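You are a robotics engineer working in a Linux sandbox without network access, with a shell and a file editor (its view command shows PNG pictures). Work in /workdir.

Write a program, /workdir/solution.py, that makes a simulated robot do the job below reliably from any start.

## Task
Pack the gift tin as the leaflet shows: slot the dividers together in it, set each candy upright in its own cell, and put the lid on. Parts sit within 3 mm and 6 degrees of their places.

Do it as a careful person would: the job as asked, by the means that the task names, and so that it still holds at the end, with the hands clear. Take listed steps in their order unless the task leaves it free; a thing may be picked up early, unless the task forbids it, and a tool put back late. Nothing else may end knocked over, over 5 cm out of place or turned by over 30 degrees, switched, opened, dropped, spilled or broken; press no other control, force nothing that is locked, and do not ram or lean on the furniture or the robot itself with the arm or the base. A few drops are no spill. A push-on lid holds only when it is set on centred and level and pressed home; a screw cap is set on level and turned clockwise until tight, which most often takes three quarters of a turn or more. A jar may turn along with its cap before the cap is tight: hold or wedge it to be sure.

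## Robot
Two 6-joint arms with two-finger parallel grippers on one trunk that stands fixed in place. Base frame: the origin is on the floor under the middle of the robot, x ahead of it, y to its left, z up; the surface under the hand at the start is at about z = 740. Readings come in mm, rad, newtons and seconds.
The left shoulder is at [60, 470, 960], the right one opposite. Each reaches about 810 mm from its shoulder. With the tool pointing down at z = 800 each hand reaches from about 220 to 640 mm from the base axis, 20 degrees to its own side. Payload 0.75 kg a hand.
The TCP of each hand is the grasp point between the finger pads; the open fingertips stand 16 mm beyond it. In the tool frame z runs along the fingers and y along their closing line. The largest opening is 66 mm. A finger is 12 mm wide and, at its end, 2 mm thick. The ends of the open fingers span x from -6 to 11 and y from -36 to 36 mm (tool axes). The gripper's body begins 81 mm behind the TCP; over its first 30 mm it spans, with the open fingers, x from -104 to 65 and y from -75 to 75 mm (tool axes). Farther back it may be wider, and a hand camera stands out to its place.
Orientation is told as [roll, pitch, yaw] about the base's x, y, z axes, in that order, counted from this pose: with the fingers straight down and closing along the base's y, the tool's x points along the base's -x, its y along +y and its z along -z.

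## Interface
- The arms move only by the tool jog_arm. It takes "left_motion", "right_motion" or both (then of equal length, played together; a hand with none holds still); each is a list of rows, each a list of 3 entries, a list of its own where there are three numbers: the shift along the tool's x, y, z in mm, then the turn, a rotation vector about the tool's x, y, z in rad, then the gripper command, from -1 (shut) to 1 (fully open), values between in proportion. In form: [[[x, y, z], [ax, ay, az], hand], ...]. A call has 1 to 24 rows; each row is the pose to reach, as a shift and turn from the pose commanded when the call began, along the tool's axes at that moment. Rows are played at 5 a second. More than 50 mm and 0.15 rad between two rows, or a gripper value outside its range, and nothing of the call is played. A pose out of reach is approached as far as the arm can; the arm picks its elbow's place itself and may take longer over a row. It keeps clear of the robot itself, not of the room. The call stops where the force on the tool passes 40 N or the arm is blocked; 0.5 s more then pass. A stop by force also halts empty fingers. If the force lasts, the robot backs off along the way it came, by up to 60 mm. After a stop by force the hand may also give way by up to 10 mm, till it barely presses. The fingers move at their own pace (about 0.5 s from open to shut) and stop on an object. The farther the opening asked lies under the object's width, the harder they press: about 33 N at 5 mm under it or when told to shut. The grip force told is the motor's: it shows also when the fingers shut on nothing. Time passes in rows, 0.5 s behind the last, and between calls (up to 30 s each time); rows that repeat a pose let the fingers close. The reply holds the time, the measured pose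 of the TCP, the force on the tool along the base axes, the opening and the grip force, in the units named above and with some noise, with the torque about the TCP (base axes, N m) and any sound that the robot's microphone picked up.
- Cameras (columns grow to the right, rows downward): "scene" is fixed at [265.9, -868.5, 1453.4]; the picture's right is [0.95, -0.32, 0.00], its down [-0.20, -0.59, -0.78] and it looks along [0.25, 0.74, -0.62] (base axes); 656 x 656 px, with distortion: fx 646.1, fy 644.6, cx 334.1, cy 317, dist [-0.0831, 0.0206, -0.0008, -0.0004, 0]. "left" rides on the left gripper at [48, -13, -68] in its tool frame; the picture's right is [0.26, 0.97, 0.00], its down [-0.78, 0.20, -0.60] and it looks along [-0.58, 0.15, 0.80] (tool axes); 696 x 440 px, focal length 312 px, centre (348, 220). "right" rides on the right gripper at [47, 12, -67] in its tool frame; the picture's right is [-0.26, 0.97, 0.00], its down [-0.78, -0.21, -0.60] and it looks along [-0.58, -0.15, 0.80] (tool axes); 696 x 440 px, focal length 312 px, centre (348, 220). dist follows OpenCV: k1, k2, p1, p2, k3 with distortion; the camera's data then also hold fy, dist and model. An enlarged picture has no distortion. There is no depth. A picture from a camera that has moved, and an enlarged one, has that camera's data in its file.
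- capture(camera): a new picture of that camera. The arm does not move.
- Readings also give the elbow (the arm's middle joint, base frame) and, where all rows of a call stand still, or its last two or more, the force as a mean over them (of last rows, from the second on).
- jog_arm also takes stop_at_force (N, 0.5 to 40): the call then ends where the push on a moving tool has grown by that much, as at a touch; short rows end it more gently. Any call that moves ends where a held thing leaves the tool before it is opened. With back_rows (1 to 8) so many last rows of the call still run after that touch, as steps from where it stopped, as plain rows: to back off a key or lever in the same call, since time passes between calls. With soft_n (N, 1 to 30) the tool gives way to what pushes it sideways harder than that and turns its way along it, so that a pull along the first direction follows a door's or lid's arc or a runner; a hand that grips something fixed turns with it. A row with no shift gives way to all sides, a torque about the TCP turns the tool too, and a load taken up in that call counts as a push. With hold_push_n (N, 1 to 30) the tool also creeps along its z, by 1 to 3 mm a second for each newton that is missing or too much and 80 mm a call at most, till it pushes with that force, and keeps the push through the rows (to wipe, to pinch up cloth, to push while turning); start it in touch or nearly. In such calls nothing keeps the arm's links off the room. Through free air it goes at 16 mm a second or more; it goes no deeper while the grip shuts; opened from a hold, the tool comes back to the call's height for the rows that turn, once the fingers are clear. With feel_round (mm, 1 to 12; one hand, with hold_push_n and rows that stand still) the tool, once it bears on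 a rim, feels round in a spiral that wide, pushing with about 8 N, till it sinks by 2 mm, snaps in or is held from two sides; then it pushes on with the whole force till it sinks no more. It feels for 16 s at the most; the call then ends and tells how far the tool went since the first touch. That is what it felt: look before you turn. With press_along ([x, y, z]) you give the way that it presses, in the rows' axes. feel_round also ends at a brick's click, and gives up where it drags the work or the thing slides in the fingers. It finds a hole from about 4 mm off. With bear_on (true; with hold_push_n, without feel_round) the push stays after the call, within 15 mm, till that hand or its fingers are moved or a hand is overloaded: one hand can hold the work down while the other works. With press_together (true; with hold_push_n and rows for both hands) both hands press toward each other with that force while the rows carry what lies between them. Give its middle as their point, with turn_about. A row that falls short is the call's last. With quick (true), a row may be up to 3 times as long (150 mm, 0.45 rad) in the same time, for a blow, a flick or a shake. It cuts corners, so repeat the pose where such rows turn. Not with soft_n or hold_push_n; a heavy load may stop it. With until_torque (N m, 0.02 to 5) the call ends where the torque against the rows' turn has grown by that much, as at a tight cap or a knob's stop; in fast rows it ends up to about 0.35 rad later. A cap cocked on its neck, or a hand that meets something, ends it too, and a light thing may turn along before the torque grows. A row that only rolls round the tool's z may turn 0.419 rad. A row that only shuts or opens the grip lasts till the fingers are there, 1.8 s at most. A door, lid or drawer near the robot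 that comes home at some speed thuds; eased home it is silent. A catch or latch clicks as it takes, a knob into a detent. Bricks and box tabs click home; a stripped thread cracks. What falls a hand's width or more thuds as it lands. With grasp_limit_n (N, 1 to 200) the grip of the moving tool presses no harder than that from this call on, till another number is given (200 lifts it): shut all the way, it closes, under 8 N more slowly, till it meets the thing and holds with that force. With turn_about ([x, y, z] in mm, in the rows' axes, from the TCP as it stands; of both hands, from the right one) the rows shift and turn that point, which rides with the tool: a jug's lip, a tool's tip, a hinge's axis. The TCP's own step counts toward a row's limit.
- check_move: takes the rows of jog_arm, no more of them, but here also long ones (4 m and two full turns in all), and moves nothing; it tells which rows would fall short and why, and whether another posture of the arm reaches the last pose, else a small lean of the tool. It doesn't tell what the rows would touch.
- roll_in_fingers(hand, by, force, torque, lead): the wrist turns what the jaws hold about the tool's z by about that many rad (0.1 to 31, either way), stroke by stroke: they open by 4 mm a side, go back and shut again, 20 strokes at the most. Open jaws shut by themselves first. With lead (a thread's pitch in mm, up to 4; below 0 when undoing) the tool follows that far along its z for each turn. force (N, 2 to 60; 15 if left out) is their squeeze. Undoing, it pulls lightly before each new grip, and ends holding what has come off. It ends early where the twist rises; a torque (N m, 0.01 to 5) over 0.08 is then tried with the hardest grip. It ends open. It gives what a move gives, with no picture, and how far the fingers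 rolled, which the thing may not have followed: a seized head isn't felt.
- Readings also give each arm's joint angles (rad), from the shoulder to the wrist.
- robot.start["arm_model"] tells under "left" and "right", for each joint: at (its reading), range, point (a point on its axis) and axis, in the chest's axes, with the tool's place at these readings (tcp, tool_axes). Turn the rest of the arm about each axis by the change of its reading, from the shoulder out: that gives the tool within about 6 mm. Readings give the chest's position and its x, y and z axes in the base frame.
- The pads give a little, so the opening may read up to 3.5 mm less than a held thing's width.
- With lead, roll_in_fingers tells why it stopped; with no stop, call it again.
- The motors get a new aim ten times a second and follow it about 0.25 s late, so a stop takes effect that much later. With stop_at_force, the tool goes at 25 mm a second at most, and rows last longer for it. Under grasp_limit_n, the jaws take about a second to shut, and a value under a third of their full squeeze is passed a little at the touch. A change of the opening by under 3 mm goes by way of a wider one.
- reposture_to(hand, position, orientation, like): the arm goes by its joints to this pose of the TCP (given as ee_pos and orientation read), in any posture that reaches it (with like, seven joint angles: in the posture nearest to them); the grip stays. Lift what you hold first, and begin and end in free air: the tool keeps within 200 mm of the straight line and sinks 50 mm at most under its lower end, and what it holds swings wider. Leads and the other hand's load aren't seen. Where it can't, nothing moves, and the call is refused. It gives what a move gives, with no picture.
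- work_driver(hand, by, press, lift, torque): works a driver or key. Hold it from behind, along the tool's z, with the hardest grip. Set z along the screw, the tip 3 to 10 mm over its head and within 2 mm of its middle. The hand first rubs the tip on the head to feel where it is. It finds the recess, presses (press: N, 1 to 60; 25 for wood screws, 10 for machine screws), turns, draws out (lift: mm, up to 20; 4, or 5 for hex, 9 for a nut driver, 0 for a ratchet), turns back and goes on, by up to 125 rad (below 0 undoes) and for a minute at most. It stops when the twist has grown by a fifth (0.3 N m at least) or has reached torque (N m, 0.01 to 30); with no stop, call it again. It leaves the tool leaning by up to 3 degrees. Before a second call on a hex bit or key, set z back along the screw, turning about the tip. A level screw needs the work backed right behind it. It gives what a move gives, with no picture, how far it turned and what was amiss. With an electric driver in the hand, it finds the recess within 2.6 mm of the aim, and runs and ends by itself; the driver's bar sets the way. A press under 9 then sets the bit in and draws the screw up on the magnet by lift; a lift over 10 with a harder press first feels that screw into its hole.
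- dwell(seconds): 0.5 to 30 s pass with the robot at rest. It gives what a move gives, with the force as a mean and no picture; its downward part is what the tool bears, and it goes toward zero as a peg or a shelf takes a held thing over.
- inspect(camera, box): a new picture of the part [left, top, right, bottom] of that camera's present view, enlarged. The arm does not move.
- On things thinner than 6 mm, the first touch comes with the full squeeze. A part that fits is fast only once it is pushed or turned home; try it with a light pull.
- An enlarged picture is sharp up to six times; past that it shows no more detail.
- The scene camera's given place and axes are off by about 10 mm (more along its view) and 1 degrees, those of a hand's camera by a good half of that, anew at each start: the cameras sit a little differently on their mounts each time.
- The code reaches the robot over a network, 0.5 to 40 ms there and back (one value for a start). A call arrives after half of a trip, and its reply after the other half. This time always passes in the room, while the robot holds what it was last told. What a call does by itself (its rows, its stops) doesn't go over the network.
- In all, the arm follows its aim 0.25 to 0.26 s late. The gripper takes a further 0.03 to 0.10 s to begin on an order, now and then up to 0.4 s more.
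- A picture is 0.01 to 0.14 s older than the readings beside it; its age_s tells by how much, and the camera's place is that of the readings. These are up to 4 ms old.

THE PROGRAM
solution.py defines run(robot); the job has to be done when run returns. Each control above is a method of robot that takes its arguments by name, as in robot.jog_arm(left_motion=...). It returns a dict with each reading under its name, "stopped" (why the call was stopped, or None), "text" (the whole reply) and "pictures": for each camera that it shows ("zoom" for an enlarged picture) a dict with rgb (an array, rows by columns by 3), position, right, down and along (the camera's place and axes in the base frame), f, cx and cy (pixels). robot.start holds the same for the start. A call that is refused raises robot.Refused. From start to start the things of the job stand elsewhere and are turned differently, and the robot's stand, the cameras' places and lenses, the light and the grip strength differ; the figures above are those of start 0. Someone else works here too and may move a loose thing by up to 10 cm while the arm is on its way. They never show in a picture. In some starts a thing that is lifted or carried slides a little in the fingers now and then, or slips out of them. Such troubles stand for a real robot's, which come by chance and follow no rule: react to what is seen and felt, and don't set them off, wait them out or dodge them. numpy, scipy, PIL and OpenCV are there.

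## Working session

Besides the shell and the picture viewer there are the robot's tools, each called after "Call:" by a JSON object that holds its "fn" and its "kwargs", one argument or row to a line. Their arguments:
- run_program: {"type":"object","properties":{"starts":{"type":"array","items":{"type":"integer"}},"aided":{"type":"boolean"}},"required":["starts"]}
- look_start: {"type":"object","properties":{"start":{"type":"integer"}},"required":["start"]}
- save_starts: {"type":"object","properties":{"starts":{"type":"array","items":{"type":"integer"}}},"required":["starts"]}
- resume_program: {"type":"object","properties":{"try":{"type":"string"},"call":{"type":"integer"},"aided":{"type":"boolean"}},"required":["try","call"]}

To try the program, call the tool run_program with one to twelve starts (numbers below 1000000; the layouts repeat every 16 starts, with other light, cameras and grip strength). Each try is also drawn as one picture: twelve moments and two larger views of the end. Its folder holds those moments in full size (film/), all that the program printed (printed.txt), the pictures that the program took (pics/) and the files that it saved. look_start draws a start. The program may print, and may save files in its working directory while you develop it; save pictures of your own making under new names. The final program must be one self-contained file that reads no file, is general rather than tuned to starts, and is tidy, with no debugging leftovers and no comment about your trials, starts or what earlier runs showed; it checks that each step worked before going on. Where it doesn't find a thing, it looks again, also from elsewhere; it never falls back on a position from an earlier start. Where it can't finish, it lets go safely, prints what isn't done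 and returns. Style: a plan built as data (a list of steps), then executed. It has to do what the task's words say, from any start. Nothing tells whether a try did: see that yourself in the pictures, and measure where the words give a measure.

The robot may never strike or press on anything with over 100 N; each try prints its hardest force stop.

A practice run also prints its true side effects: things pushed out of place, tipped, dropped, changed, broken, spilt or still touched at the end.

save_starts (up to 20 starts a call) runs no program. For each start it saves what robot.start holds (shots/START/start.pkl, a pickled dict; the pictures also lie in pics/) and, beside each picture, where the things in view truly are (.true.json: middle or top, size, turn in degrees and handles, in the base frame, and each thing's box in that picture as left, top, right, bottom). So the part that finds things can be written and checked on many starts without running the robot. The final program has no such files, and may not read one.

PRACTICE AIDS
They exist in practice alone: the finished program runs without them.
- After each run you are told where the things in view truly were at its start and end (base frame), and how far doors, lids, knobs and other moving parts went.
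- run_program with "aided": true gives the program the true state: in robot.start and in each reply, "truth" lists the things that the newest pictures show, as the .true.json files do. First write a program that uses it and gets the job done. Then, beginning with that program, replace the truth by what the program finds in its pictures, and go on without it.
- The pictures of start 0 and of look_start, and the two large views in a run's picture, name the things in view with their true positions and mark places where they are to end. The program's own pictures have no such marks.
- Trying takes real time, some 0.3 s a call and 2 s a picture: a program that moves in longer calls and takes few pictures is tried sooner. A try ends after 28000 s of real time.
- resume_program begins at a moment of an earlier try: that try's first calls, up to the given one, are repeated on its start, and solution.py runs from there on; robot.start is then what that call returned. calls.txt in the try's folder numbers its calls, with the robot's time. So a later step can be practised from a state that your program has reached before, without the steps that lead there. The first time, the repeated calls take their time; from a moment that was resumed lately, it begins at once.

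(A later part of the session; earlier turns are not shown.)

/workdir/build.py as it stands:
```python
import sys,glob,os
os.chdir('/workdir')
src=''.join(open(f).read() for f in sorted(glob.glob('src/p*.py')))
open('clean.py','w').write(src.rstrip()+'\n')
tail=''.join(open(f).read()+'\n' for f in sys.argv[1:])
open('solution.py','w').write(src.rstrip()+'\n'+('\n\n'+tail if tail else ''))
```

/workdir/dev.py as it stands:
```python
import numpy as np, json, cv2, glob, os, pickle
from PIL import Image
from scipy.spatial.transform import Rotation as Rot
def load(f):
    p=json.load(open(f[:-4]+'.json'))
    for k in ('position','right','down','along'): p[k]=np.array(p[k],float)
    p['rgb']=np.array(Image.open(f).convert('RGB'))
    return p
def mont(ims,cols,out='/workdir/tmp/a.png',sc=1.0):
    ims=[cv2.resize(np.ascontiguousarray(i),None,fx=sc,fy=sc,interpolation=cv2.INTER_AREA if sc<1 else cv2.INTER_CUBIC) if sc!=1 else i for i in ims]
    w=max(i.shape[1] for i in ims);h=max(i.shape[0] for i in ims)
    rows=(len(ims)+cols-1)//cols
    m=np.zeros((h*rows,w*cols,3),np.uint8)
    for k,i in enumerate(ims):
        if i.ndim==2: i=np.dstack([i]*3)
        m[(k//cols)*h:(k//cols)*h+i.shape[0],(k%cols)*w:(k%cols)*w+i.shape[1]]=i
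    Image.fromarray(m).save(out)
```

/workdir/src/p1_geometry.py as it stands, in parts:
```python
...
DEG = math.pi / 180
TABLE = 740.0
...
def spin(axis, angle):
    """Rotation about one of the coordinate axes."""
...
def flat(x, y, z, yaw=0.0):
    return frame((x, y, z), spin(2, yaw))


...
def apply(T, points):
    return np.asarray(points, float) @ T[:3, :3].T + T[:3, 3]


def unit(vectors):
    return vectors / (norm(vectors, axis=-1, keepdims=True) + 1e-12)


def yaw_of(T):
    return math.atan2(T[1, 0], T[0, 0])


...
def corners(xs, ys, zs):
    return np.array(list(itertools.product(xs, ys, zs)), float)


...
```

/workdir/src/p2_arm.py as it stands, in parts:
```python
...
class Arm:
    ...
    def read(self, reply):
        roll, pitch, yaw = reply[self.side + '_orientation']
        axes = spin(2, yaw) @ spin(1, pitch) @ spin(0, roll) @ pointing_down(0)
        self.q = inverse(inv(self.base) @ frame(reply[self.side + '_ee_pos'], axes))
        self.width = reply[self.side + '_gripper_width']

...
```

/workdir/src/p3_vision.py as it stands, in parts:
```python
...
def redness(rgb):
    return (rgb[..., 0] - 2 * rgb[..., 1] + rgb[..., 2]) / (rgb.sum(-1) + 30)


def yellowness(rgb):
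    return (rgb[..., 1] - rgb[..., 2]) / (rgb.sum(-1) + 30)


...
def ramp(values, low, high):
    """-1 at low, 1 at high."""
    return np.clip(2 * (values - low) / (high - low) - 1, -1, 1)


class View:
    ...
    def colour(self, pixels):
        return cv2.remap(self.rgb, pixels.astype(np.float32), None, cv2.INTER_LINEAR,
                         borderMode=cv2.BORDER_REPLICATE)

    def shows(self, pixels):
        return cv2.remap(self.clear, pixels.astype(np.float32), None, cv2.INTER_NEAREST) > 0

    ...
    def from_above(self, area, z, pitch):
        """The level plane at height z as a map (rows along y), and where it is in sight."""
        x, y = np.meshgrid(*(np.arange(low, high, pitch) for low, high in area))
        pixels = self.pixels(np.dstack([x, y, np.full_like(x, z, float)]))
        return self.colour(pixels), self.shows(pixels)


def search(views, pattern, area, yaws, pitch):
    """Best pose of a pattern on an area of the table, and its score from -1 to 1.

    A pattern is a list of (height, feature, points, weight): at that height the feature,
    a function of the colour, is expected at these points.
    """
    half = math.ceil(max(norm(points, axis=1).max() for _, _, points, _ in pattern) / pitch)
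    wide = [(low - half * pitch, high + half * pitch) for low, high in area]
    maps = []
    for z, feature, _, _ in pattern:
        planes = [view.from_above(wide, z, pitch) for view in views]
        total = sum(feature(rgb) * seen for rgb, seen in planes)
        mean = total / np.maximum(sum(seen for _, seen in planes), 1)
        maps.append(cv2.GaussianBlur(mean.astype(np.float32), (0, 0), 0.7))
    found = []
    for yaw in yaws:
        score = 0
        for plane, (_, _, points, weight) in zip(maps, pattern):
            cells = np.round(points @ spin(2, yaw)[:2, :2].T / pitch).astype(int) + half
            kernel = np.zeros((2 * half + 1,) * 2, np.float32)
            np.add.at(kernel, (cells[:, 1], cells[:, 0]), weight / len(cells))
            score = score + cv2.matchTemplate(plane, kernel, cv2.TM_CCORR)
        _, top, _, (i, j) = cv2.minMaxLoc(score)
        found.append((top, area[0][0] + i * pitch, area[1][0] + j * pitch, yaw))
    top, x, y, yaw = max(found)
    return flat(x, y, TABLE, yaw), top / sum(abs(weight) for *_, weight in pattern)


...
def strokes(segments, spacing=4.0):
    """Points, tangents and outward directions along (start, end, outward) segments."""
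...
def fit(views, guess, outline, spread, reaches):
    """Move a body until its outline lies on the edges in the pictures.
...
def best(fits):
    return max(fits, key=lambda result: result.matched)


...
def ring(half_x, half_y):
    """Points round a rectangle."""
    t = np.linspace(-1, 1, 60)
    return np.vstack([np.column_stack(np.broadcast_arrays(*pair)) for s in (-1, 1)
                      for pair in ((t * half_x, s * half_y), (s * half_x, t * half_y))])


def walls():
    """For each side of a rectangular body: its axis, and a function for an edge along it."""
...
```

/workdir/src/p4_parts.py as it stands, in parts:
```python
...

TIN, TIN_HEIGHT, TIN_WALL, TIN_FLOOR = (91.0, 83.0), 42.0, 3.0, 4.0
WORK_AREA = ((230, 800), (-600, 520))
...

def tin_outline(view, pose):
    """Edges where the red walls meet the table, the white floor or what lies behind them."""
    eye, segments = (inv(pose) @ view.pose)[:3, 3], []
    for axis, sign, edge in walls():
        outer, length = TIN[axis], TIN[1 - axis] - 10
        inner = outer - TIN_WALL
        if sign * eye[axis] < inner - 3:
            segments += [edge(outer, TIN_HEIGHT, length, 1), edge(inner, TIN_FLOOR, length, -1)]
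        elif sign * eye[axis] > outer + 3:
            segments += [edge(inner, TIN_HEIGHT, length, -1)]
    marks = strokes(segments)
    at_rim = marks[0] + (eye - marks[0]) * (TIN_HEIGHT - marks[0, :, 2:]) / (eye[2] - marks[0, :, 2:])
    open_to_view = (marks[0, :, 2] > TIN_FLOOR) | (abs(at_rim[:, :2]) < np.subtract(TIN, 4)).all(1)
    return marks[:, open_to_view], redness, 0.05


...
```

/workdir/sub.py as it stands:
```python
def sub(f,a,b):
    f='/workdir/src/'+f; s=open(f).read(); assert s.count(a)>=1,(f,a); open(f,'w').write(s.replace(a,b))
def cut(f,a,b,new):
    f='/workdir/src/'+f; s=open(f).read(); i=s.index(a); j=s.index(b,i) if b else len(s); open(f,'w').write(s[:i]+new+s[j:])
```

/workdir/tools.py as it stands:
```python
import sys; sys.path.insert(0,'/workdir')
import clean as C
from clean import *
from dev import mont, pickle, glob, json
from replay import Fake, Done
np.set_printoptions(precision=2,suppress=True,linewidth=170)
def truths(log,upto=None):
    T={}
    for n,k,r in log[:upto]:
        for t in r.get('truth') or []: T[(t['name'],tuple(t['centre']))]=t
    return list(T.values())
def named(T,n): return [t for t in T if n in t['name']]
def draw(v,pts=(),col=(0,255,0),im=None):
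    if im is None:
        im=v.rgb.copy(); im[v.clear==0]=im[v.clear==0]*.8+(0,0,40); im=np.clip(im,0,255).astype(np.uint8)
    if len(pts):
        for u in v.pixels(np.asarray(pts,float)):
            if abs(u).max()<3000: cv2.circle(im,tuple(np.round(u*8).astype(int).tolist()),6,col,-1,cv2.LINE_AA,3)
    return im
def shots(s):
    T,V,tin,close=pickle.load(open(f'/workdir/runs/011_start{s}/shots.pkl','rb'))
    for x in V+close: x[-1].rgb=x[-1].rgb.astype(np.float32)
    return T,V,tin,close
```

View /workdir/tmp/a.png

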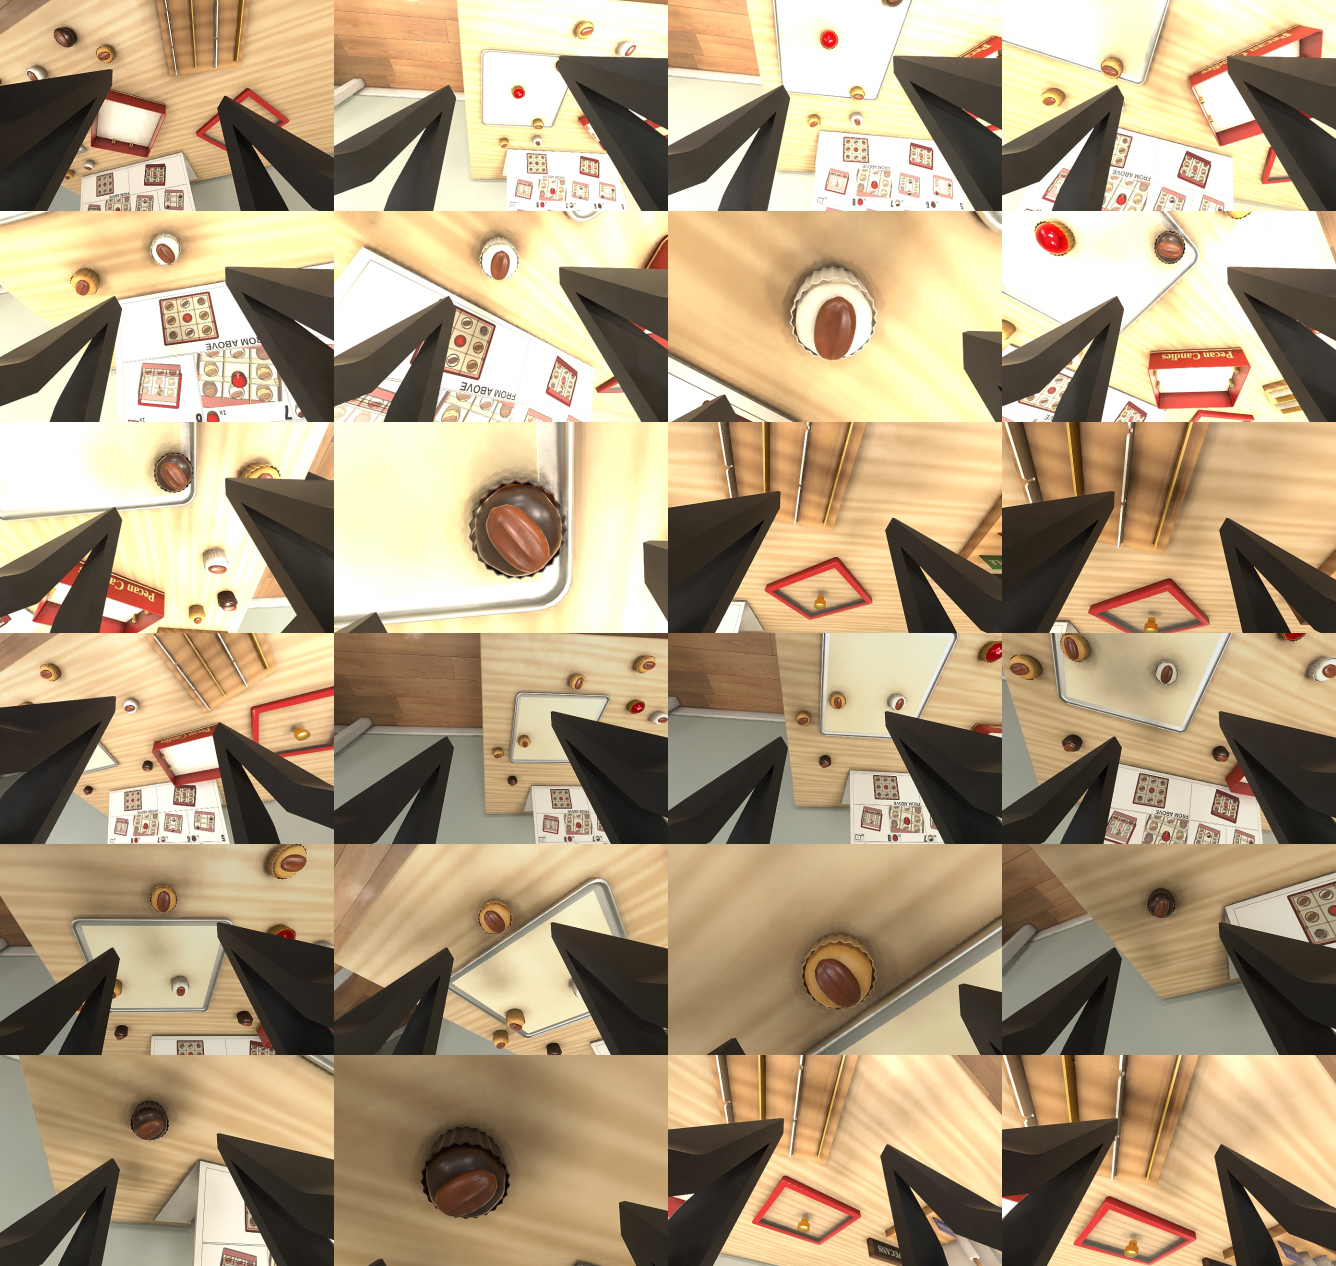

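```bash
cd /workdir; python - <<'E'
from sub import *
cut('p4_parts.py','TIN, TIN_HEIGHT','def tin_outline','''# Each part's frame lies in the middle of its underside, with x along its length.
TIN, TIN_HEIGHT, TIN_WALL, TIN_FLOOR = (91.0, 83.0), 42.0, 3.0, 4.0
LID, LID_HEIGHT, LID_WINDOW, KNOB_TOP = (94.0, 86.0), 14.0, (82.0, 74.0), 38.0
CELL = (176 / 3, 160 / 3)
DIVIDER_LENGTH, DIVIDER_HEIGHT = {'long divider': 174.0, 'short divider': 158.0}, 20.0
RACK, RACK_HEIGHT, RACK_FLOOR = (95.0, 75.0), 14.0, 6.0
RACK_SLOTS = [('long divider', -60), ('short divider', -20), ('long divider', 20), ('short divider', 60)]
TRAY, TRAY_HEIGHT, TRAY_FLOOR = 117.5, 9.0, 4.0
CANDIES = {'praline': 4, 'chocolate': 2, 'divinity': 2, 'truffle': 1}
CANDY_RADIUS, CANDY_HEIGHT, CUP_HEIGHT = 17.5, 29.5, 18.0
PECAN, TRUFFLE = ((12.5, 7.3, 4.0), 25.5), ((15.0, 15.0, 15.0), 14.5)    # half axes, height
WORK_AREA = ((230, 800), (-600, 500))


def is_red(rgb):
    return ramp(redness(rgb), 0.04, 0.16)


def is_pale(rgb):
    return ramp(yellowness(rgb), 0.12, 0.0)


def is_golden(rgb):
    return ramp(yellowness(rgb), 0.0, 0.25)


def divider_pattern(kind, y=0):
    sign, half = 1 if kind == 'short divider' else -1, DIVIDER_LENGTH[kind] / 2 - 2
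    along, beyond = np.linspace(-half, half, 170), np.r_[-half - 12:-half - 3, half + 4:half + 13]
    z = TABLE + RACK_FLOOR + DIVIDER_HEIGHT
    return [(z, is_golden, corners(along, (y - 0.6, y + 0.6), [0])[:, :2], sign),
            (z, is_golden, corners(along, (y - 4, y + 4), [0])[:, :2], -0.9 * sign),
            (z, is_golden, corners(beyond, [y], [0])[:, :2], -0.1 * sign)]


TIN_PATTERN = [(TABLE + 8, is_red, ring(89.5, 81.5), 1), (TABLE + 37, is_red, ring(89.5, 81.5), 1),
               (TABLE + 23, is_pale, np.vstack([ring(15, 15), ring(35, 30)]), 0.7)]
LID_PATTERN = [(TABLE + LID_HEIGHT, is_red, ring(88, 80), 1),
               (TABLE + LID_HEIGHT, is_red, np.vstack([ring(72, 64), ring(112, 104)]), -1)]
RACK_PATTERN = [layer for kind, y in RACK_SLOTS for layer in divider_pattern(kind, y)]
TRAY_PATTERN = [(TABLE + 7, is_pale, ring(113, 113), 1), (TABLE + 7, is_pale, ring(126, 126), -1)]
LEAFLET_PATTERN = [(TABLE, is_pale, corners((6, 14), np.arange(-200, 201, 4), [0])[:, :2], 1),
                   (TABLE, is_pale, corners((-6, -14), np.arange(-200, 201, 4), [0])[:, :2], -1)]


''')
s=open('/workdir/src/p4_parts.py').read()
s+='''def lid_outline(view, pose):
    """Edges of the red frame: round the outside, and along the window."""
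    eye, segments = (inv(pose) @ view.pose)[:3, 3], []
    for axis, sign, edge in walls():
        near = sign * eye[axis] > LID[axis]
        segments += [edge(LID[axis], 0 if near else LID_HEIGHT - 1.5, LID[1 - axis] - 12, 1),
                     edge(LID_WINDOW[axis], LID_HEIGHT, LID_WINDOW[1 - axis] - 5, -1)]
    return strokes(segments), redness, 0.06


def candy_outline(kind):
    """Silhouette of the pecan on a candy, or of the truffle's foil above its cup."""
    axes, height = TRUFFLE if kind == 'truffle' else PECAN

    def outline(view, pose):
        eye = (inv(pose) @ view.pose)[:3, 3]
        sight = (eye - (0, 0, height)) / axes
        u = unit(np.cross(sight, (1, 0.01, 0)))
        angles = np.arange(0, 360, 6)[:, None] * DEG
        spokes = np.cos(angles) * u + np.sin(angles) * np.cross(unit(sight), u)
        circle = sight / (sight @ sight) + spokes * math.sqrt(max(0, 1 - 1 / (sight @ sight)))
        marks = np.array([circle * axes + (0, 0, height),
                          unit(np.cross(sight, spokes) * axes), unit(spokes * axes)])
        rise = np.maximum(CUP_HEIGHT + 1 - marks[0, :, 2:], 0) / (eye[2] - marks[0, :, 2:])
        at_rim = marks[0] + (eye - marks[0]) * rise
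        return marks[:, norm(at_rim[:, :2], axis=1) < 15.8], redness, 0.15 if kind == 'truffle' else 0.035
    return outline


def candy_kind(views, pose):
    """The sort of a candy, by the colour of its top and of the dome on both sides of it."""
    spots = apply(pose, np.r_[corners((-3, 0, 3), (-3, 3), [28]), corners((-4, 0, 4), (-11, 11), [23])])
    colours = []
    for view in views:
        pixels = view.pixels(spots)[None]
        colours += [np.where(view.shows(pixels)[0, :, None], view.colour(pixels)[0], np.nan)]
    top, dome = (np.nanmedian(np.reshape(part, (-1, 3)), 0) for part in np.split(np.array(colours), 2, 1))
    if redness(top) > 0.35:
        return 'truffle'
    if dome.sum() < 0.95 * top.sum():
        return 'chocolate'
    return 'praline' if yellowness(dome) > 0.09 else 'divinity'


def fit_candy(views, guess, kind, spread, yaws=(0,)):
    return best(fit(views, guess @ flat(0, 0, 0, yaw * DEG), candy_outline(kind), spread, (6, 4, 2.5, 1.5, 1))
                for yaw in yaws)


def red_spots(view, area):
    """Places of red or pecan-brown spots, the size of a candy's top, with their contrast."""
    pitch = 1.5
    area = [(low - 30, high + 30) for low, high in area]
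    rgb, seen = view.from_above(area, TABLE + 27, pitch)
    red = np.minimum(redness(rgb), 0.25)
    core = cv2.GaussianBlur(red, (0, 0), 3.5 / pitch)
    halo = cv2.circle(np.zeros((33, 33), np.uint8), (16, 16), 15, 1, 2)
    contrast = (core - cv2.dilate(core * seen, halo)) * cv2.erode(seen.astype(np.uint8), np.ones((15, 15)))
    peaks = (contrast > 0.045) & (contrast == cv2.dilate(contrast, np.ones((21, 21))))
    return [(area[0][0] + i * pitch, area[1][0] + j * pitch, contrast[j, i]) for j, i in np.argwhere(peaks)]


'''
open('/workdir/src/p4_parts.py','w').write(s)
cut('p3_vision.py','    maps = []','    found = []','''    maps = {}
    for z, feature in {layer[:2] for layer in pattern}:
        planes = [view.from_above(wide, z, pitch) for view in views]
        total = sum(feature(rgb) * seen for rgb, seen in planes)
        count = sum(seen for _, seen in planes)
        mean = np.where(count > 0, total / np.maximum(count, 1), total.sum() / max(1, count.sum()))
        maps[z, feature] = cv2.GaussianBlur(mean.astype(np.float32), (0, 0), 0.7)
''')
cut('p3_vision.py','        score = 0\n','        _, top','''        kernels = {key: np.zeros((2 * half + 1,) * 2, np.float32) for key in maps}
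        for z, feature, points, weight in pattern:
            cells = np.round(points @ spin(2, yaw)[:2, :2].T / pitch).astype(int) + half
            np.add.at(kernels[z, feature], (cells[:, 1], cells[:, 0]), weight / len(cells))
        score = sum(cv2.matchTemplate(maps[key], kernels[key], cv2.TM_CCORR) for key in maps)
''')
E
python build.py; cat > tmp/k7.py <<'E'
import sys,time; sys.path.insert(0,'/workdir')
from tools import *
def xy(P,m=360): return np.r_[P[:2,3],np.degrees(yaw_of(P))%m]
for s in (0,1,3,7,10,14):
    T,V,tin,close=shots(s); V=[v for _,v in V]; t0=time.time(); print('---',s)
    for n,pat,yaws,pitch,area,m in (('lid',LID_PATTERN,range(0,180,4),4,WORK_AREA,180),('block',RACK_PATTERN,range(0,360,3),3,WORK_AREA,360),('tray',TRAY_PATTERN,range(0,90,3),4,WORK_AREA,90),('leaflet',LEAFLET_PATTERN,range(-20,21,2),4,((600,850),(-400,300)),360)):
        P,sc=search(V,pat,area,np.radians(yaws),pitch); t=named(T,n)[0]; print(n,xy(P,m),round(sc,2),t['centre'][:2],t['yaw']%m,end=' | ')
    print(round(time.time()-t0,1))
    S=np.array([p for v in V for p in red_spots(v,WORK_AREA)]); c=np.array([t['centre'][:2] for t in T if t['size'][0]==35])
    d=norm(S[:,None,:2]-c,axis=2); print([ (int((d[:,k]<20).sum()),round(float(np.median(S[d[:,k]<20,2])),2)) for k in range(len(c))]); print('false',S[d.min(1)>20].round(2).tolist())
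E
python tmp/k7.py 2>&1 | cut -c1-900
```

```text
numpy/_core/fromnumeric.py:3860: RuntimeWarning: Mean of empty slice.
  return _methods._mean(a, axis=axis, dtype=dtype,
numpy/_core/_methods.py:144: RuntimeWarning: invalid value encountered in scalar divide
  ret = ret.dtype.type(ret / rcount)
--- 0
lid [638. 188.  88.] 0.82 [630.0, 202.0] 90.0 | block [410. 171.  24.] 0.05 [400.0, 181.0] 296.0 | tray [ 478. -380.    0.] 0.37 [475.0, -370.0] 0.0 | leaflet [ 720. -176.    0.] 0.45 [806.0, -150.0] 273.0 | 0.8
[(5, 0.1), (6, 0.1), (4, 0.09), (7, 0.1), (11, 0.16), (5, 0.1), (6, 0.05), (3, 0.1), (5, 0.11)]
false [[356.0, 9.0, 0.05], [500.0, 453.0, 0.13], [761.0, -304.5, 0.09], [827.0, -150.0, 0.06], [768.5, -99.0, 0.13], [773.0, -301.5, 0.14], [701.0, 199.5, 0.18], [767.0, -297.0, 0.12], [768.5, -88.5, 0.16], [761.0, -94.5, 0.17], [768.5, -303.0, 0.16], [828.5, -144.0, 0.12], [773.0, -88.5, 0.19], [695.0, -502.5, 0.12], [626.0, -297.0, 0.07], [768.5, -264.0, 0.18], [363.5, -154.5, 0.05], [771.5, -51.0, 0.18], [530.0, -132.0, 0.05], [695.0, -501.0, 0.12], [666.5, -435.0, 0.07], [629.0, -129.0, 0.11], [770.0, -63.0, 0.2], [627.5, -298.5, 0.08], [765.5, -271.5, 0.19], [615.5, -198.0, 0.2], [767.0, -57.0, 0.18], [695.0, -502.5, 0.12], [663.5, -439.5, 0.06], [627.5, -300.0, 0.05], [759.5, -262.5, 0.19], [764.0, -54.0, 0.2], [770.0, -277.5, 0.13]]
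--- 1
lid [666. 192. 144.] 0.87 [664.0, 194.0] 143.0 | block [392. 129.   0.] 0.06 [390.0, 130.0] 271.0 | tray [ 478. -372.    0.] 0.37 [475.0, -370.0] 0.0 | leaflet [ 732. -200.    0.] 0.42 [818.0, -211.0] 268.0 | 0.6
[(4, 0.11), (9, 0.13), (2, 0.1), (3, 0.1), (6, 0.21), (6, 0.1), (6, 0.07), (6, 0.14), (7, 0.13)]
false [[777.5, -345.0, 0.16], [792.5, -135.0, 0.17], [780.5, -340.5, 0.18], [774.5, -342.0, 0.18], [828.5, -196.5, 0.09], [788.0, -130.5, 0.18], [480.5, 456.0, 0.09], [828.5, -208.5, 0.15], [783.5, -133.5, 0.19], [473.0, -18.0, 0.1], [776.0, -342.0, 0.19], [791.0, -127.5, 0.2], [765.5, -303.0, 0.2], [828.5, -111.0, 0.07], [780.5, -90.0, 0.19], [786.5, -93.0, 0.2], [335.0, 526.5, 0.25], [786.5, -97.5, 0.2], [765.5, -309.0, 0.2], [470.0, -187.5, 0.08], [780.5, -93.0, 0.19], [762.5, -307.5, 0.2], [828.5, -130.5, 0.13], [783.5, -99.0, 0.2]]
--- 3
lid [674. 280. 120.] 0.73 [675.0, 286.0] 121.0 | block [380. 261. 345.] 0.05 [376.0, 262.0] 256.0 | tray [ 470. -304.    0.] 0.36 [469.0, -304.0] 89.0 | leaflet [ 720. -112.  358.] 0.59 [810.0, -118.0] 268.0 | 0.6
[(7, 0.11), (8, 0.12), (4, 0.07), (2, 0.06), (7, 0.14), (9, 0.09), (3, 0.06), (5, 0.09), (8, 0.11)]
false [[761.0, -244.5, 0.17], [828.5, -88.5, 0.09], [776.0, -36.0, 0.19], [764.0, -240.0, 0.19], [761.0, -244.5, 0.18], [828.5, -97.5, 0.06], [773.0, -33.0, 0.19], [590.0, 529.5, 0.05], [828.5, -108.0, 0.06], [771.5, -36.0, 0.19], [765.5, -243.0, 0.19], [828.5, -82.5, 0.13], [779.0, -27.0, 0.2], [761.0, -208.5, 0.19], [828.5, 3.0, 0.05], [773.0, 6.0, 0.16], [828.5, -19.5, 0.06], [774.5, 0.0, 0.16], [771.5, -3.0, 0.17], [756.5, -211.5, 0.2], [771.5, 7.5, 0.12], [755.0, -207.0, 0.2], [771.5, 1.5, 0.2], [728.0, 12.0, 0.11]]
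--- 7
lid [566. 140.   0.] 0.51 [734.0, 407.0] 176.0 | block [404. 348. 339.] 0.04 [404.0, 348.0] 250.0 | tray [ 462. -176.    0.] 0.31 [473.0, -169.0] 0.0 | leaflet [684.  28.   0.] 0.22 [785.0, 45.0] 269.0 | 0.6
[(6, 0.11), (8, 0.1), (4, 0.1), (7, 0.1), (6, 0.23), (5, 0.11), (7, 0.05), (6, 0.12), (7, 0.1), (0, nan), (0, nan), (0, nan)]
false [[750.5, 132.0, 0.19], [756.5, -84.0, 0.18], [824.0, 78.0, 0.15], [668.0, -337.5, 0.1], [702.5, -244.5, 0.1], [546.5, -175.5, 0.11], [588.5, -102.0, 0.12], [747.5, -79.5, 0.19], [762.5, 130.5, 0.07], [710.0, 136.5, 0.14], [746.0, 132.0, 0.19], [476.0, 217.5, 0.05], [737.0, -84.0, 0.19], [750.5, 135.0, 0.21], [750.5, -79.5, 0.21], [729.5, -45.0, 0.15], [743.0, 174.0, 0.11], [743.0, 162.0, 0.16], [726.5, -52.5, 0.18], [738.5, 166.5, 0.13], [828.5, -67.5, 0.05], [722.0, -51.0, 0.19], [740.0, 163.5, 0.19]]
--- 10
lid [722. 328.  68.] 0.78 [734.0, 319.0] 66.0 | block [404. 345. 354.] 0.03 [415.0, 339.0] 265.0 | tray [ 478. -212.    0.] 0.39 [475.0, -220.0] 0.0 | leaflet [728. -44.   0.] 0.31 [819.0, -40.0] 270.0 | 0.6
[(3, 0.11), (10, 0.11), (9, 0.07), (10, 0.11), (6, 0.18), (3, 0.1), (8, 0.06), (9, 0.11), (6, 0.11)]
false [[828.5, 6.0, 0.05], [767.0, 57.0, 0.18], [768.5, -151.5, 0.18], [621.5, -73.5, 0.14], [828.5, -1.5, 0.05], [774.5, 55.5, 0.19], [773.0, -148.5, 0.19], [753.5, 256.5, 0.1], [768.5, -148.5, 0.19], [627.5, -73.5, 0.15], [771.5, 61.5, 0.19], [767.0, 57.0, 0.18], [768.5, -154.5, 0.18], [828.5, 1.5, 0.06], [771.5, 60.0, 0.2], [776.0, -151.5, 0.19], [776.0, -115.5, 0.17], [782.0, -112.5, 0.1], [828.5, 82.5, 0.09], [780.5, 96.0, 0.15], [777.5, -124.5, 0.19], [828.5, 78.0, 0.08], [779.0, 93.0, 0.17], [773.0, -118.5, 0.18], [774.5, -124.5, 0.2], [776.0, 94.5, 0.18], [783.5, 90.0, 0.2]]
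--- 14
lid [614. 384.  88.] 0.87 [601.0, 393.0] 88.0 | block [386. 243.  18.] 0.08 [375.0, 247.0] 288.0 | tray [ 482. -228.    0.] 0.38 [475.0, -220.0] 0.0 | leaflet [732. -72.   0.] 0.37 [818.0, -32.0] 269.0 | 0.7
[(5, 0.11), (8, 0.11), (8, 0.06), (9, 0.13), (8, 0.22), (9, 0.11), (6, 0.05), (9, 0.12), (6, 0.12)]
false [[828.5, 3.0, 0.05], [783.5, 43.5, 0.18], [774.5, -165.0, 0.17], [791.0, 43.5, 0.18], [779.0, -160.5, 0.19], [771.5, -162.0, 0.18], [828.5, -3.0, 0.12], [786.5, 49.5, 0.2], [827.0, 9.0, 0.15], [780.5, 45.0, 0.19], [770.0, -166.5, 0.18], [828.5, -6.0, 0.14], [783.5, 48.0, 0.2], [776.0, -162.0, 0.19], [780.5, -126.0, 0.19], [780.5, -129.0, 0.2], [792.5, 85.5, 0.18], [588.5, 526.5, 0.05], [777.5, -136.5, 0.2], [828.5, 55.5, 0.05], [792.5, 81.0, 0.19], [776.0, -130.5, 0.2], [399.5, -48.0, 0.12], [689.0, -334.5, 0.06], [774.5, -136.5, 0.21], [828.5, 64.5, 0.12], [789.5, 84.0, 0.18], [794.0, 78.0, 0.21]]
```

```bash
cd /workdir && ls && wc -l src/*.py && cat src/p1_geometry.py src/p2_arm.py
```

```text
__pycache__
build.py
clean.py
dbg.py
dev.py
kin0.py
lib0.py
pics
replay.py
runs
shots
solution.py
src
start0
sub.py
tmp
tools.py
vis0.py
  114 src/p1_geometry.py
  192 src/p2_arm.py
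  206 src/p3_vision.py
  141 src/p4_parts.py
   78 src/p5_calibration.py
   97 src/p7_job.py
  828 total
"""Pack the gift tin: slot the dividers, set the nine candies, press the lid on.

The joint readings of these arms are some degrees off, so each arm first calibrates itself from
pictures of the tin.  Every part is then measured again just before it is gripped, in the hand
and after it is set down.  Lengths are in mm and angles in rad; a pose is a 4 x 4 matrix.
"""
import itertools
import math
from dataclasses import dataclass, field

import cv2
import numpy as np
from numpy.linalg import inv, norm

DEG = math.pi / 180
TABLE = 740.0
HALF_TURN = np.diag([-1.0, -1.0, 1.0, 1.0])


class Trouble(Exception):
    """An action did not come out as planned."""


# ---------------------------------------------------------------------------------- geometry

def rotv(vector):
    return cv2.Rodrigues(np.asarray(vector, float))[0]


def spin(axis, angle):
    """Rotation about one of the coordinate axes."""
    i, j = (axis + 1) % 3, (axis + 2) % 3
    R = np.eye(3)
    R[i, i] = R[j, j] = math.cos(angle)
    R[j, i] = math.sin(angle)
    R[i, j] = -R[j, i]
    return R


def frame(position=(0, 0, 0), rotation=None):
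    T = np.eye(4)
    T[:3, 3] = position
    if rotation is not None:
        T[:3, :3] = rotation
    return T


def flat(x, y, z, yaw=0.0):
    return frame((x, y, z), spin(2, yaw))


def nudge(motion):
    """Pose from a shift and a rotation vector; twist is its inverse."""
    return frame(motion[:3], rotv(motion[3:]))


def twist(T):
    return np.r_[T[:3, 3], cv2.Rodrigues(T[:3, :3])[0].ravel()]


def gap(A, B):
    """Shift and turn that lead from B to A, along the base axes."""
    return twist(frame(A[:3, 3] - B[:3, 3], A[:3, :3] @ B[:3, :3].T))


def blend(A, B, share):
    step = gap(B, A) * share
    return frame(A[:3, 3] + step[:3], rotv(step[3:]) @ A[:3, :3])


def apply(T, points):
    return np.asarray(points, float) @ T[:3, :3].T + T[:3, 3]


def unit(vectors):
    return vectors / (norm(vectors, axis=-1, keepdims=True) + 1e-12)


def yaw_of(T):
    return math.atan2(T[1, 0], T[0, 0])


def tilt_of(T):
    return math.acos(min(1.0, T[2, 2]))


def levelled(T, z=None):
    return flat(T[0, 3], T[1, 3], T[2, 3] if z is None else z, yaw_of(T))


def raised(T, height):
    return frame((0, 0, height)) @ T


def apart(A, B):
    """Horizontal distance of two poses."""
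    return norm(A[:2, 3] - B[:2, 3])


def corners(xs, ys, zs):
    return np.array(list(itertools.product(xs, ys, zs)), float)


def pointing_down(yaw, lean=0.0, sway=0.0):
    """Tool axes: fingers down and leaning towards the heading yaw, the camera behind them."""
    return spin(2, yaw) @ spin(1, -lean) @ spin(0, sway) @ np.diag([-1.0, 1.0, -1.0])


def slopes(function, x, steps):
    """Value and Jacobian of a function by forward differences."""
    value = function(x)
    return value, np.column_stack([(function(x + d) - value) / d.sum() for d in np.diag(steps)])


# -------------------------------------------------------------------------------------- arms

UPPER_ARM, ELBOW_OFFSET, FOREARM, HAND = 300.0, 60.0, 300.0, 200.5
FLANGE = np.array([[0, 0, 1.0], [0, 1, 0], [-1, 0, 0]])
JOINT_LOW = np.array([-2.9, -0.9, 0.42, -1.45, 0.33, -2.93])
JOINT_HIGH = np.array([2.9, 1.19, 2.75, 1.45, 2.1, 2.93])
FULL_OPENING = 66.0
TIP = 17.5      # how far the fingertips stand beyond the tool point

# Calibration: joint offsets, sag of shoulder and elbow, base shift, link lengths, camera mount.
CALIBRATION_SPREAD = np.r_[[2.5 * DEG] * 6, [0.5 * DEG] * 2, [4.0] * 3, [1.5] * 2,
                           [8.0] * 3, [0.7 * DEG] * 3]
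POSE_STEPS = np.array([0.01] * 3 + [1e-4] * 3)

# Cross-sections of a finger: tool z, least and greatest x, inner and outer face from the pad.
FINGER = np.array([[TIP, -4.5, 5.7, 0, 2], [-10, -14.5, 11.5, 0, 14.2], [-35, -23.5, 17, 3, 22],
                   [-45, -30, 25, 4, 29], [-62, -30, 25, 4, 29]])


def finger_points(opening, sign, levels):
    x0, x1, y0, y1 = (np.interp(-levels, -FINGER[:, 0], FINGER[:, k]) for k in range(1, 5))
    return np.vstack([np.column_stack([x, sign * (opening / 2 + y), levels])
                      for x in (x0, (x0 + x1) / 2, x1) for y in (y0, y1)])


def hand_points(opening):
    """Points on the fingers, the camera and the gripper's body, in the tool frame."""
    levels = np.r_[np.arange(TIP, -22, -2.5), -28, -35, -45, -62]
    return np.vstack([finger_points(opening, 1, levels), finger_points(opening, -1, levels),
                      corners((40, 56, 72), (-27, 0, 27), (-58, -90)),
                      corners(np.linspace(-104, 65, 6), np.linspace(-75, 75, 5), (-81, -150))])


def forward(q, stretch=(0, 0)):
    """Tool pose relative to the shoulder."""
    R = spin(2, q[0]) @ spin(1, q[1])
    elbow = R @ (ELBOW_OFFSET, 0, UPPER_ARM + stretch[0])
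    R = R @ spin(1, q[2] - math.pi / 2)
    wrist = elbow + R[:, 0] * (FOREARM + stretch[1])
    R = R @ spin(0, q[3]) @ spin(1, q[4]) @ spin(0, q[5]) @ FLANGE
    return frame(wrist + R[:, 2] * HAND, R)


def inverse(T, stretch=(0, 0)):
    """Joint angles, elbow up, for a tool pose relative to the shoulder; stretched if too far."""
    x, y, z = T[:3, 3] - HAND * T[:3, 2]
    upper, fore = math.hypot(ELBOW_OFFSET, UPPER_ARM + stretch[0]), FOREARM + stretch[1]
    crook = math.atan2(ELBOW_OFFSET, UPPER_ARM + stretch[0])
    span = min(max(math.sqrt(x * x + y * y + z * z), 50), upper + fore - 1e-6)
    waist = math.atan2(y, x)
    shoulder = (math.atan2(math.hypot(x, y), z) - crook
                - math.acos((upper ** 2 + span ** 2 - fore ** 2) / (2 * upper * span)))
    elbow = crook + math.pi - math.acos((upper ** 2 + fore ** 2 - span ** 2) / (2 * upper * fore))
    M = (spin(2, waist) @ spin(1, shoulder + elbow - math.pi / 2)).T @ T[:3, :3] @ FLANGE.T
    return np.array([waist, shoulder, elbow, math.atan2(M[1, 0], -M[2, 0]),
                     math.acos(min(1.0, M[0, 0])), math.atan2(M[0, 1], M[0, 2])])


def deflection(q, calibration):
    """How far the joints truly stand from their readings."""
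    elbow, wrist = math.sin(q[1] + 0.2), math.sin(q[1] + q[2])
    sag = calibration[6:8] * (elbow + 0.6 * wrist, wrist)
    return calibration[:6] + (0, sag[0], sag[1], 0, 0, 0)


class Arm:
    """One arm: its calibrated kinematics, its motions and its camera."""

    def __init__(self, robot, side):
        start = robot.start
        self.robot, self.side = robot, side
        shoulder = np.add(start['arm_model'][side]['point'][1], np.round(start['chest position']))
        self.base = frame(shoulder)
        self.calibration = np.zeros(len(CALIBRATION_SPREAD))
        self.lag_limits = np.array([[3, 25, 6, 4, 3, 4], [3, 10, 4, 4, 3, 4]]) * 0.8e-3
        self.opening = FULL_OPENING
        self.read(start)
        self.command = self.q
        self.mount = inv(self.base @ forward(self.q)) @ camera_pose(start['pictures'][side])

    def read(self, reply):
        roll, pitch, yaw = reply[self.side + '_orientation']
        axes = spin(2, yaw) @ spin(1, pitch) @ spin(0, roll) @ pointing_down(0)
        self.q = inverse(inv(self.base) @ frame(reply[self.side + '_ee_pos'], axes))
        self.width = reply[self.side + '_gripper_width']

    # kinematics

    def tool_at(self, q, calibration=None):
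        c = self.calibration if calibration is None else calibration
        return frame(c[8:11]) @ self.base @ forward(q + deflection(q, c), c[11:13])

    def camera_mount(self, calibration=None):
        return self.mount @ nudge((self.calibration if calibration is None else calibration)[13:])

    def camera_at(self, q, calibration=None):
        return self.tool_at(q, calibration) @ self.camera_mount(calibration)

    @property
    def tool(self):
        return self.tool_at(self.q)

    def joints(self, T):
        """The readings at which the tool truly has this pose."""
        c = self.calibration
        q = true = inverse(frame(-c[8:11] - self.base[:3, 3]) @ T, c[11:13])
        for _ in range(2):
            q = true - deflection(q, c)
        return q

    def slack(self, T):
        """Distance of a pose from the nearest limit of the joints; below zero if out of reach."""
        q = self.joints(T)
        return min((q - JOINT_LOW).min(), (JOINT_HIGH - q).min())

    def bearing(self, point):
        return math.atan2(point[1] - self.base[1, 3], point[0] - self.base[0, 3])

    # motions

    def play(self, commands, **options):
        """Send joint commands as rows of tool poses, at the present opening."""
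        poses = [forward(self.command)]
        for q in commands:
            last, step = poses[-1], gap(forward(q), poses[-1])
            count = math.ceil(max(norm(step[:3]) / 48, norm(step[3:]) / 0.145, 0.5))
            poses += [blend(last, forward(q), k / count) for k in range(1, count + 1)]
        grip = 2 * self.opening / FULL_OPENING - 1
        for k in range(0, len(poses) - 1, 24):
            steps = [twist(inv(poses[k]) @ T).tolist() for T in poses[k + 1:k + 25]]
            rows = [[step[:3], step[3:], grip] for step in steps]
            reply = self.robot.jog_arm(**{self.side + '_motion': rows}, **options)
            self.read(reply)
            if reply['stopped'] or 'out of reach' in reply['text']:
                self.command = self.q
                raise Trouble(f'the {self.side} arm stopped: {reply["stopped"] or "out of reach"}')
        self.command = commands[-1]

    def follow(self, path, rest=2):
        """Go through joint positions, leading each joint by the lag that friction gives it."""
        lag, commands = self.command - self.q, []
        for last, q in zip([self.q] + path, path):
            moving = np.where(abs(q - last) > 0.002, np.sign(q - last), 0)
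            lag = np.select([moving < 0, moving > 0], [-self.lag_limits[0], self.lag_limits[1]], lag)
            commands.append(q + lag)
        self.play(commands + [commands[-1]] * rest)

    def line(self, T, step=20.0):
        """Move the tool along a straight line."""
        start = self.tool
        way = gap(T, start)
        count = math.ceil(max(norm(way[:3]) / step, norm(way[3:]) / 0.1, 0.5))
        self.follow([self.joints(blend(start, T, k / count)) for k in range(1, count + 1)])

    def settle(self, T, tolerance, tries=6):
        """Close the remaining gap to a pose with small moves of the joints that matter."""
        scale = tolerance * np.array([1, 1, 1.6, 0.016, 0.016, 0.01])
        for attempt in range(tries):
            error, J = slopes(lambda q: gap(self.tool_at(q), T) / scale, self.q, [1e-5] * 6)
            if norm(error) < 1:
                return
            step = -np.linalg.solve(J.T @ J + np.eye(6) / (0.016 * tolerance) ** 2, J.T @ error)
            share = norm(J * step, axis=0)
            lag = self.command - self.q
            lag = np.where(step > 0, np.maximum(lag, 0.85 * self.lag_limits[1]),
                           np.minimum(lag, -0.85 * self.lag_limits[0]))
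            push = self.q + lag + step * (0.85 if attempt < 3 else 0.6)
            push = np.where(share >= min(0.45, share.max()), push, self.command)
            self.play([push, push, (push + self.q + step) / 2])

    def set_opening(self, opening, **options):
        self.opening = opening
        self.play([self.command] * 2, **options)

    # camera

    def look(self, around=None):
        """Take a picture, enlarged round the given points if there are any."""
        camera = self.camera_at(self.q)
        if around is None:
            picture = self.robot.capture(camera=self.side)['pictures'][self.side]
        else:
            box = zoom_box(self.robot.start['pictures'][self.side], apply(inv(camera), around))
            picture = self.robot.inspect(camera=self.side, box=box)['pictures']['zoom']
        self.q = inverse(inv(self.base) @ camera_pose(picture) @ inv(self.mount))
        view = View(picture, self.camera_at(self.q), self.q)
        for sign, k in itertools.product((1, -1), range(len(FINGER) - 1)):
            levels = np.linspace(FINGER[k, 0], FINGER[k + 1, 0], 5)
            view.hide(apply(self.tool, finger_points(self.width, sign, levels)), margin=1.5)
        return view
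```

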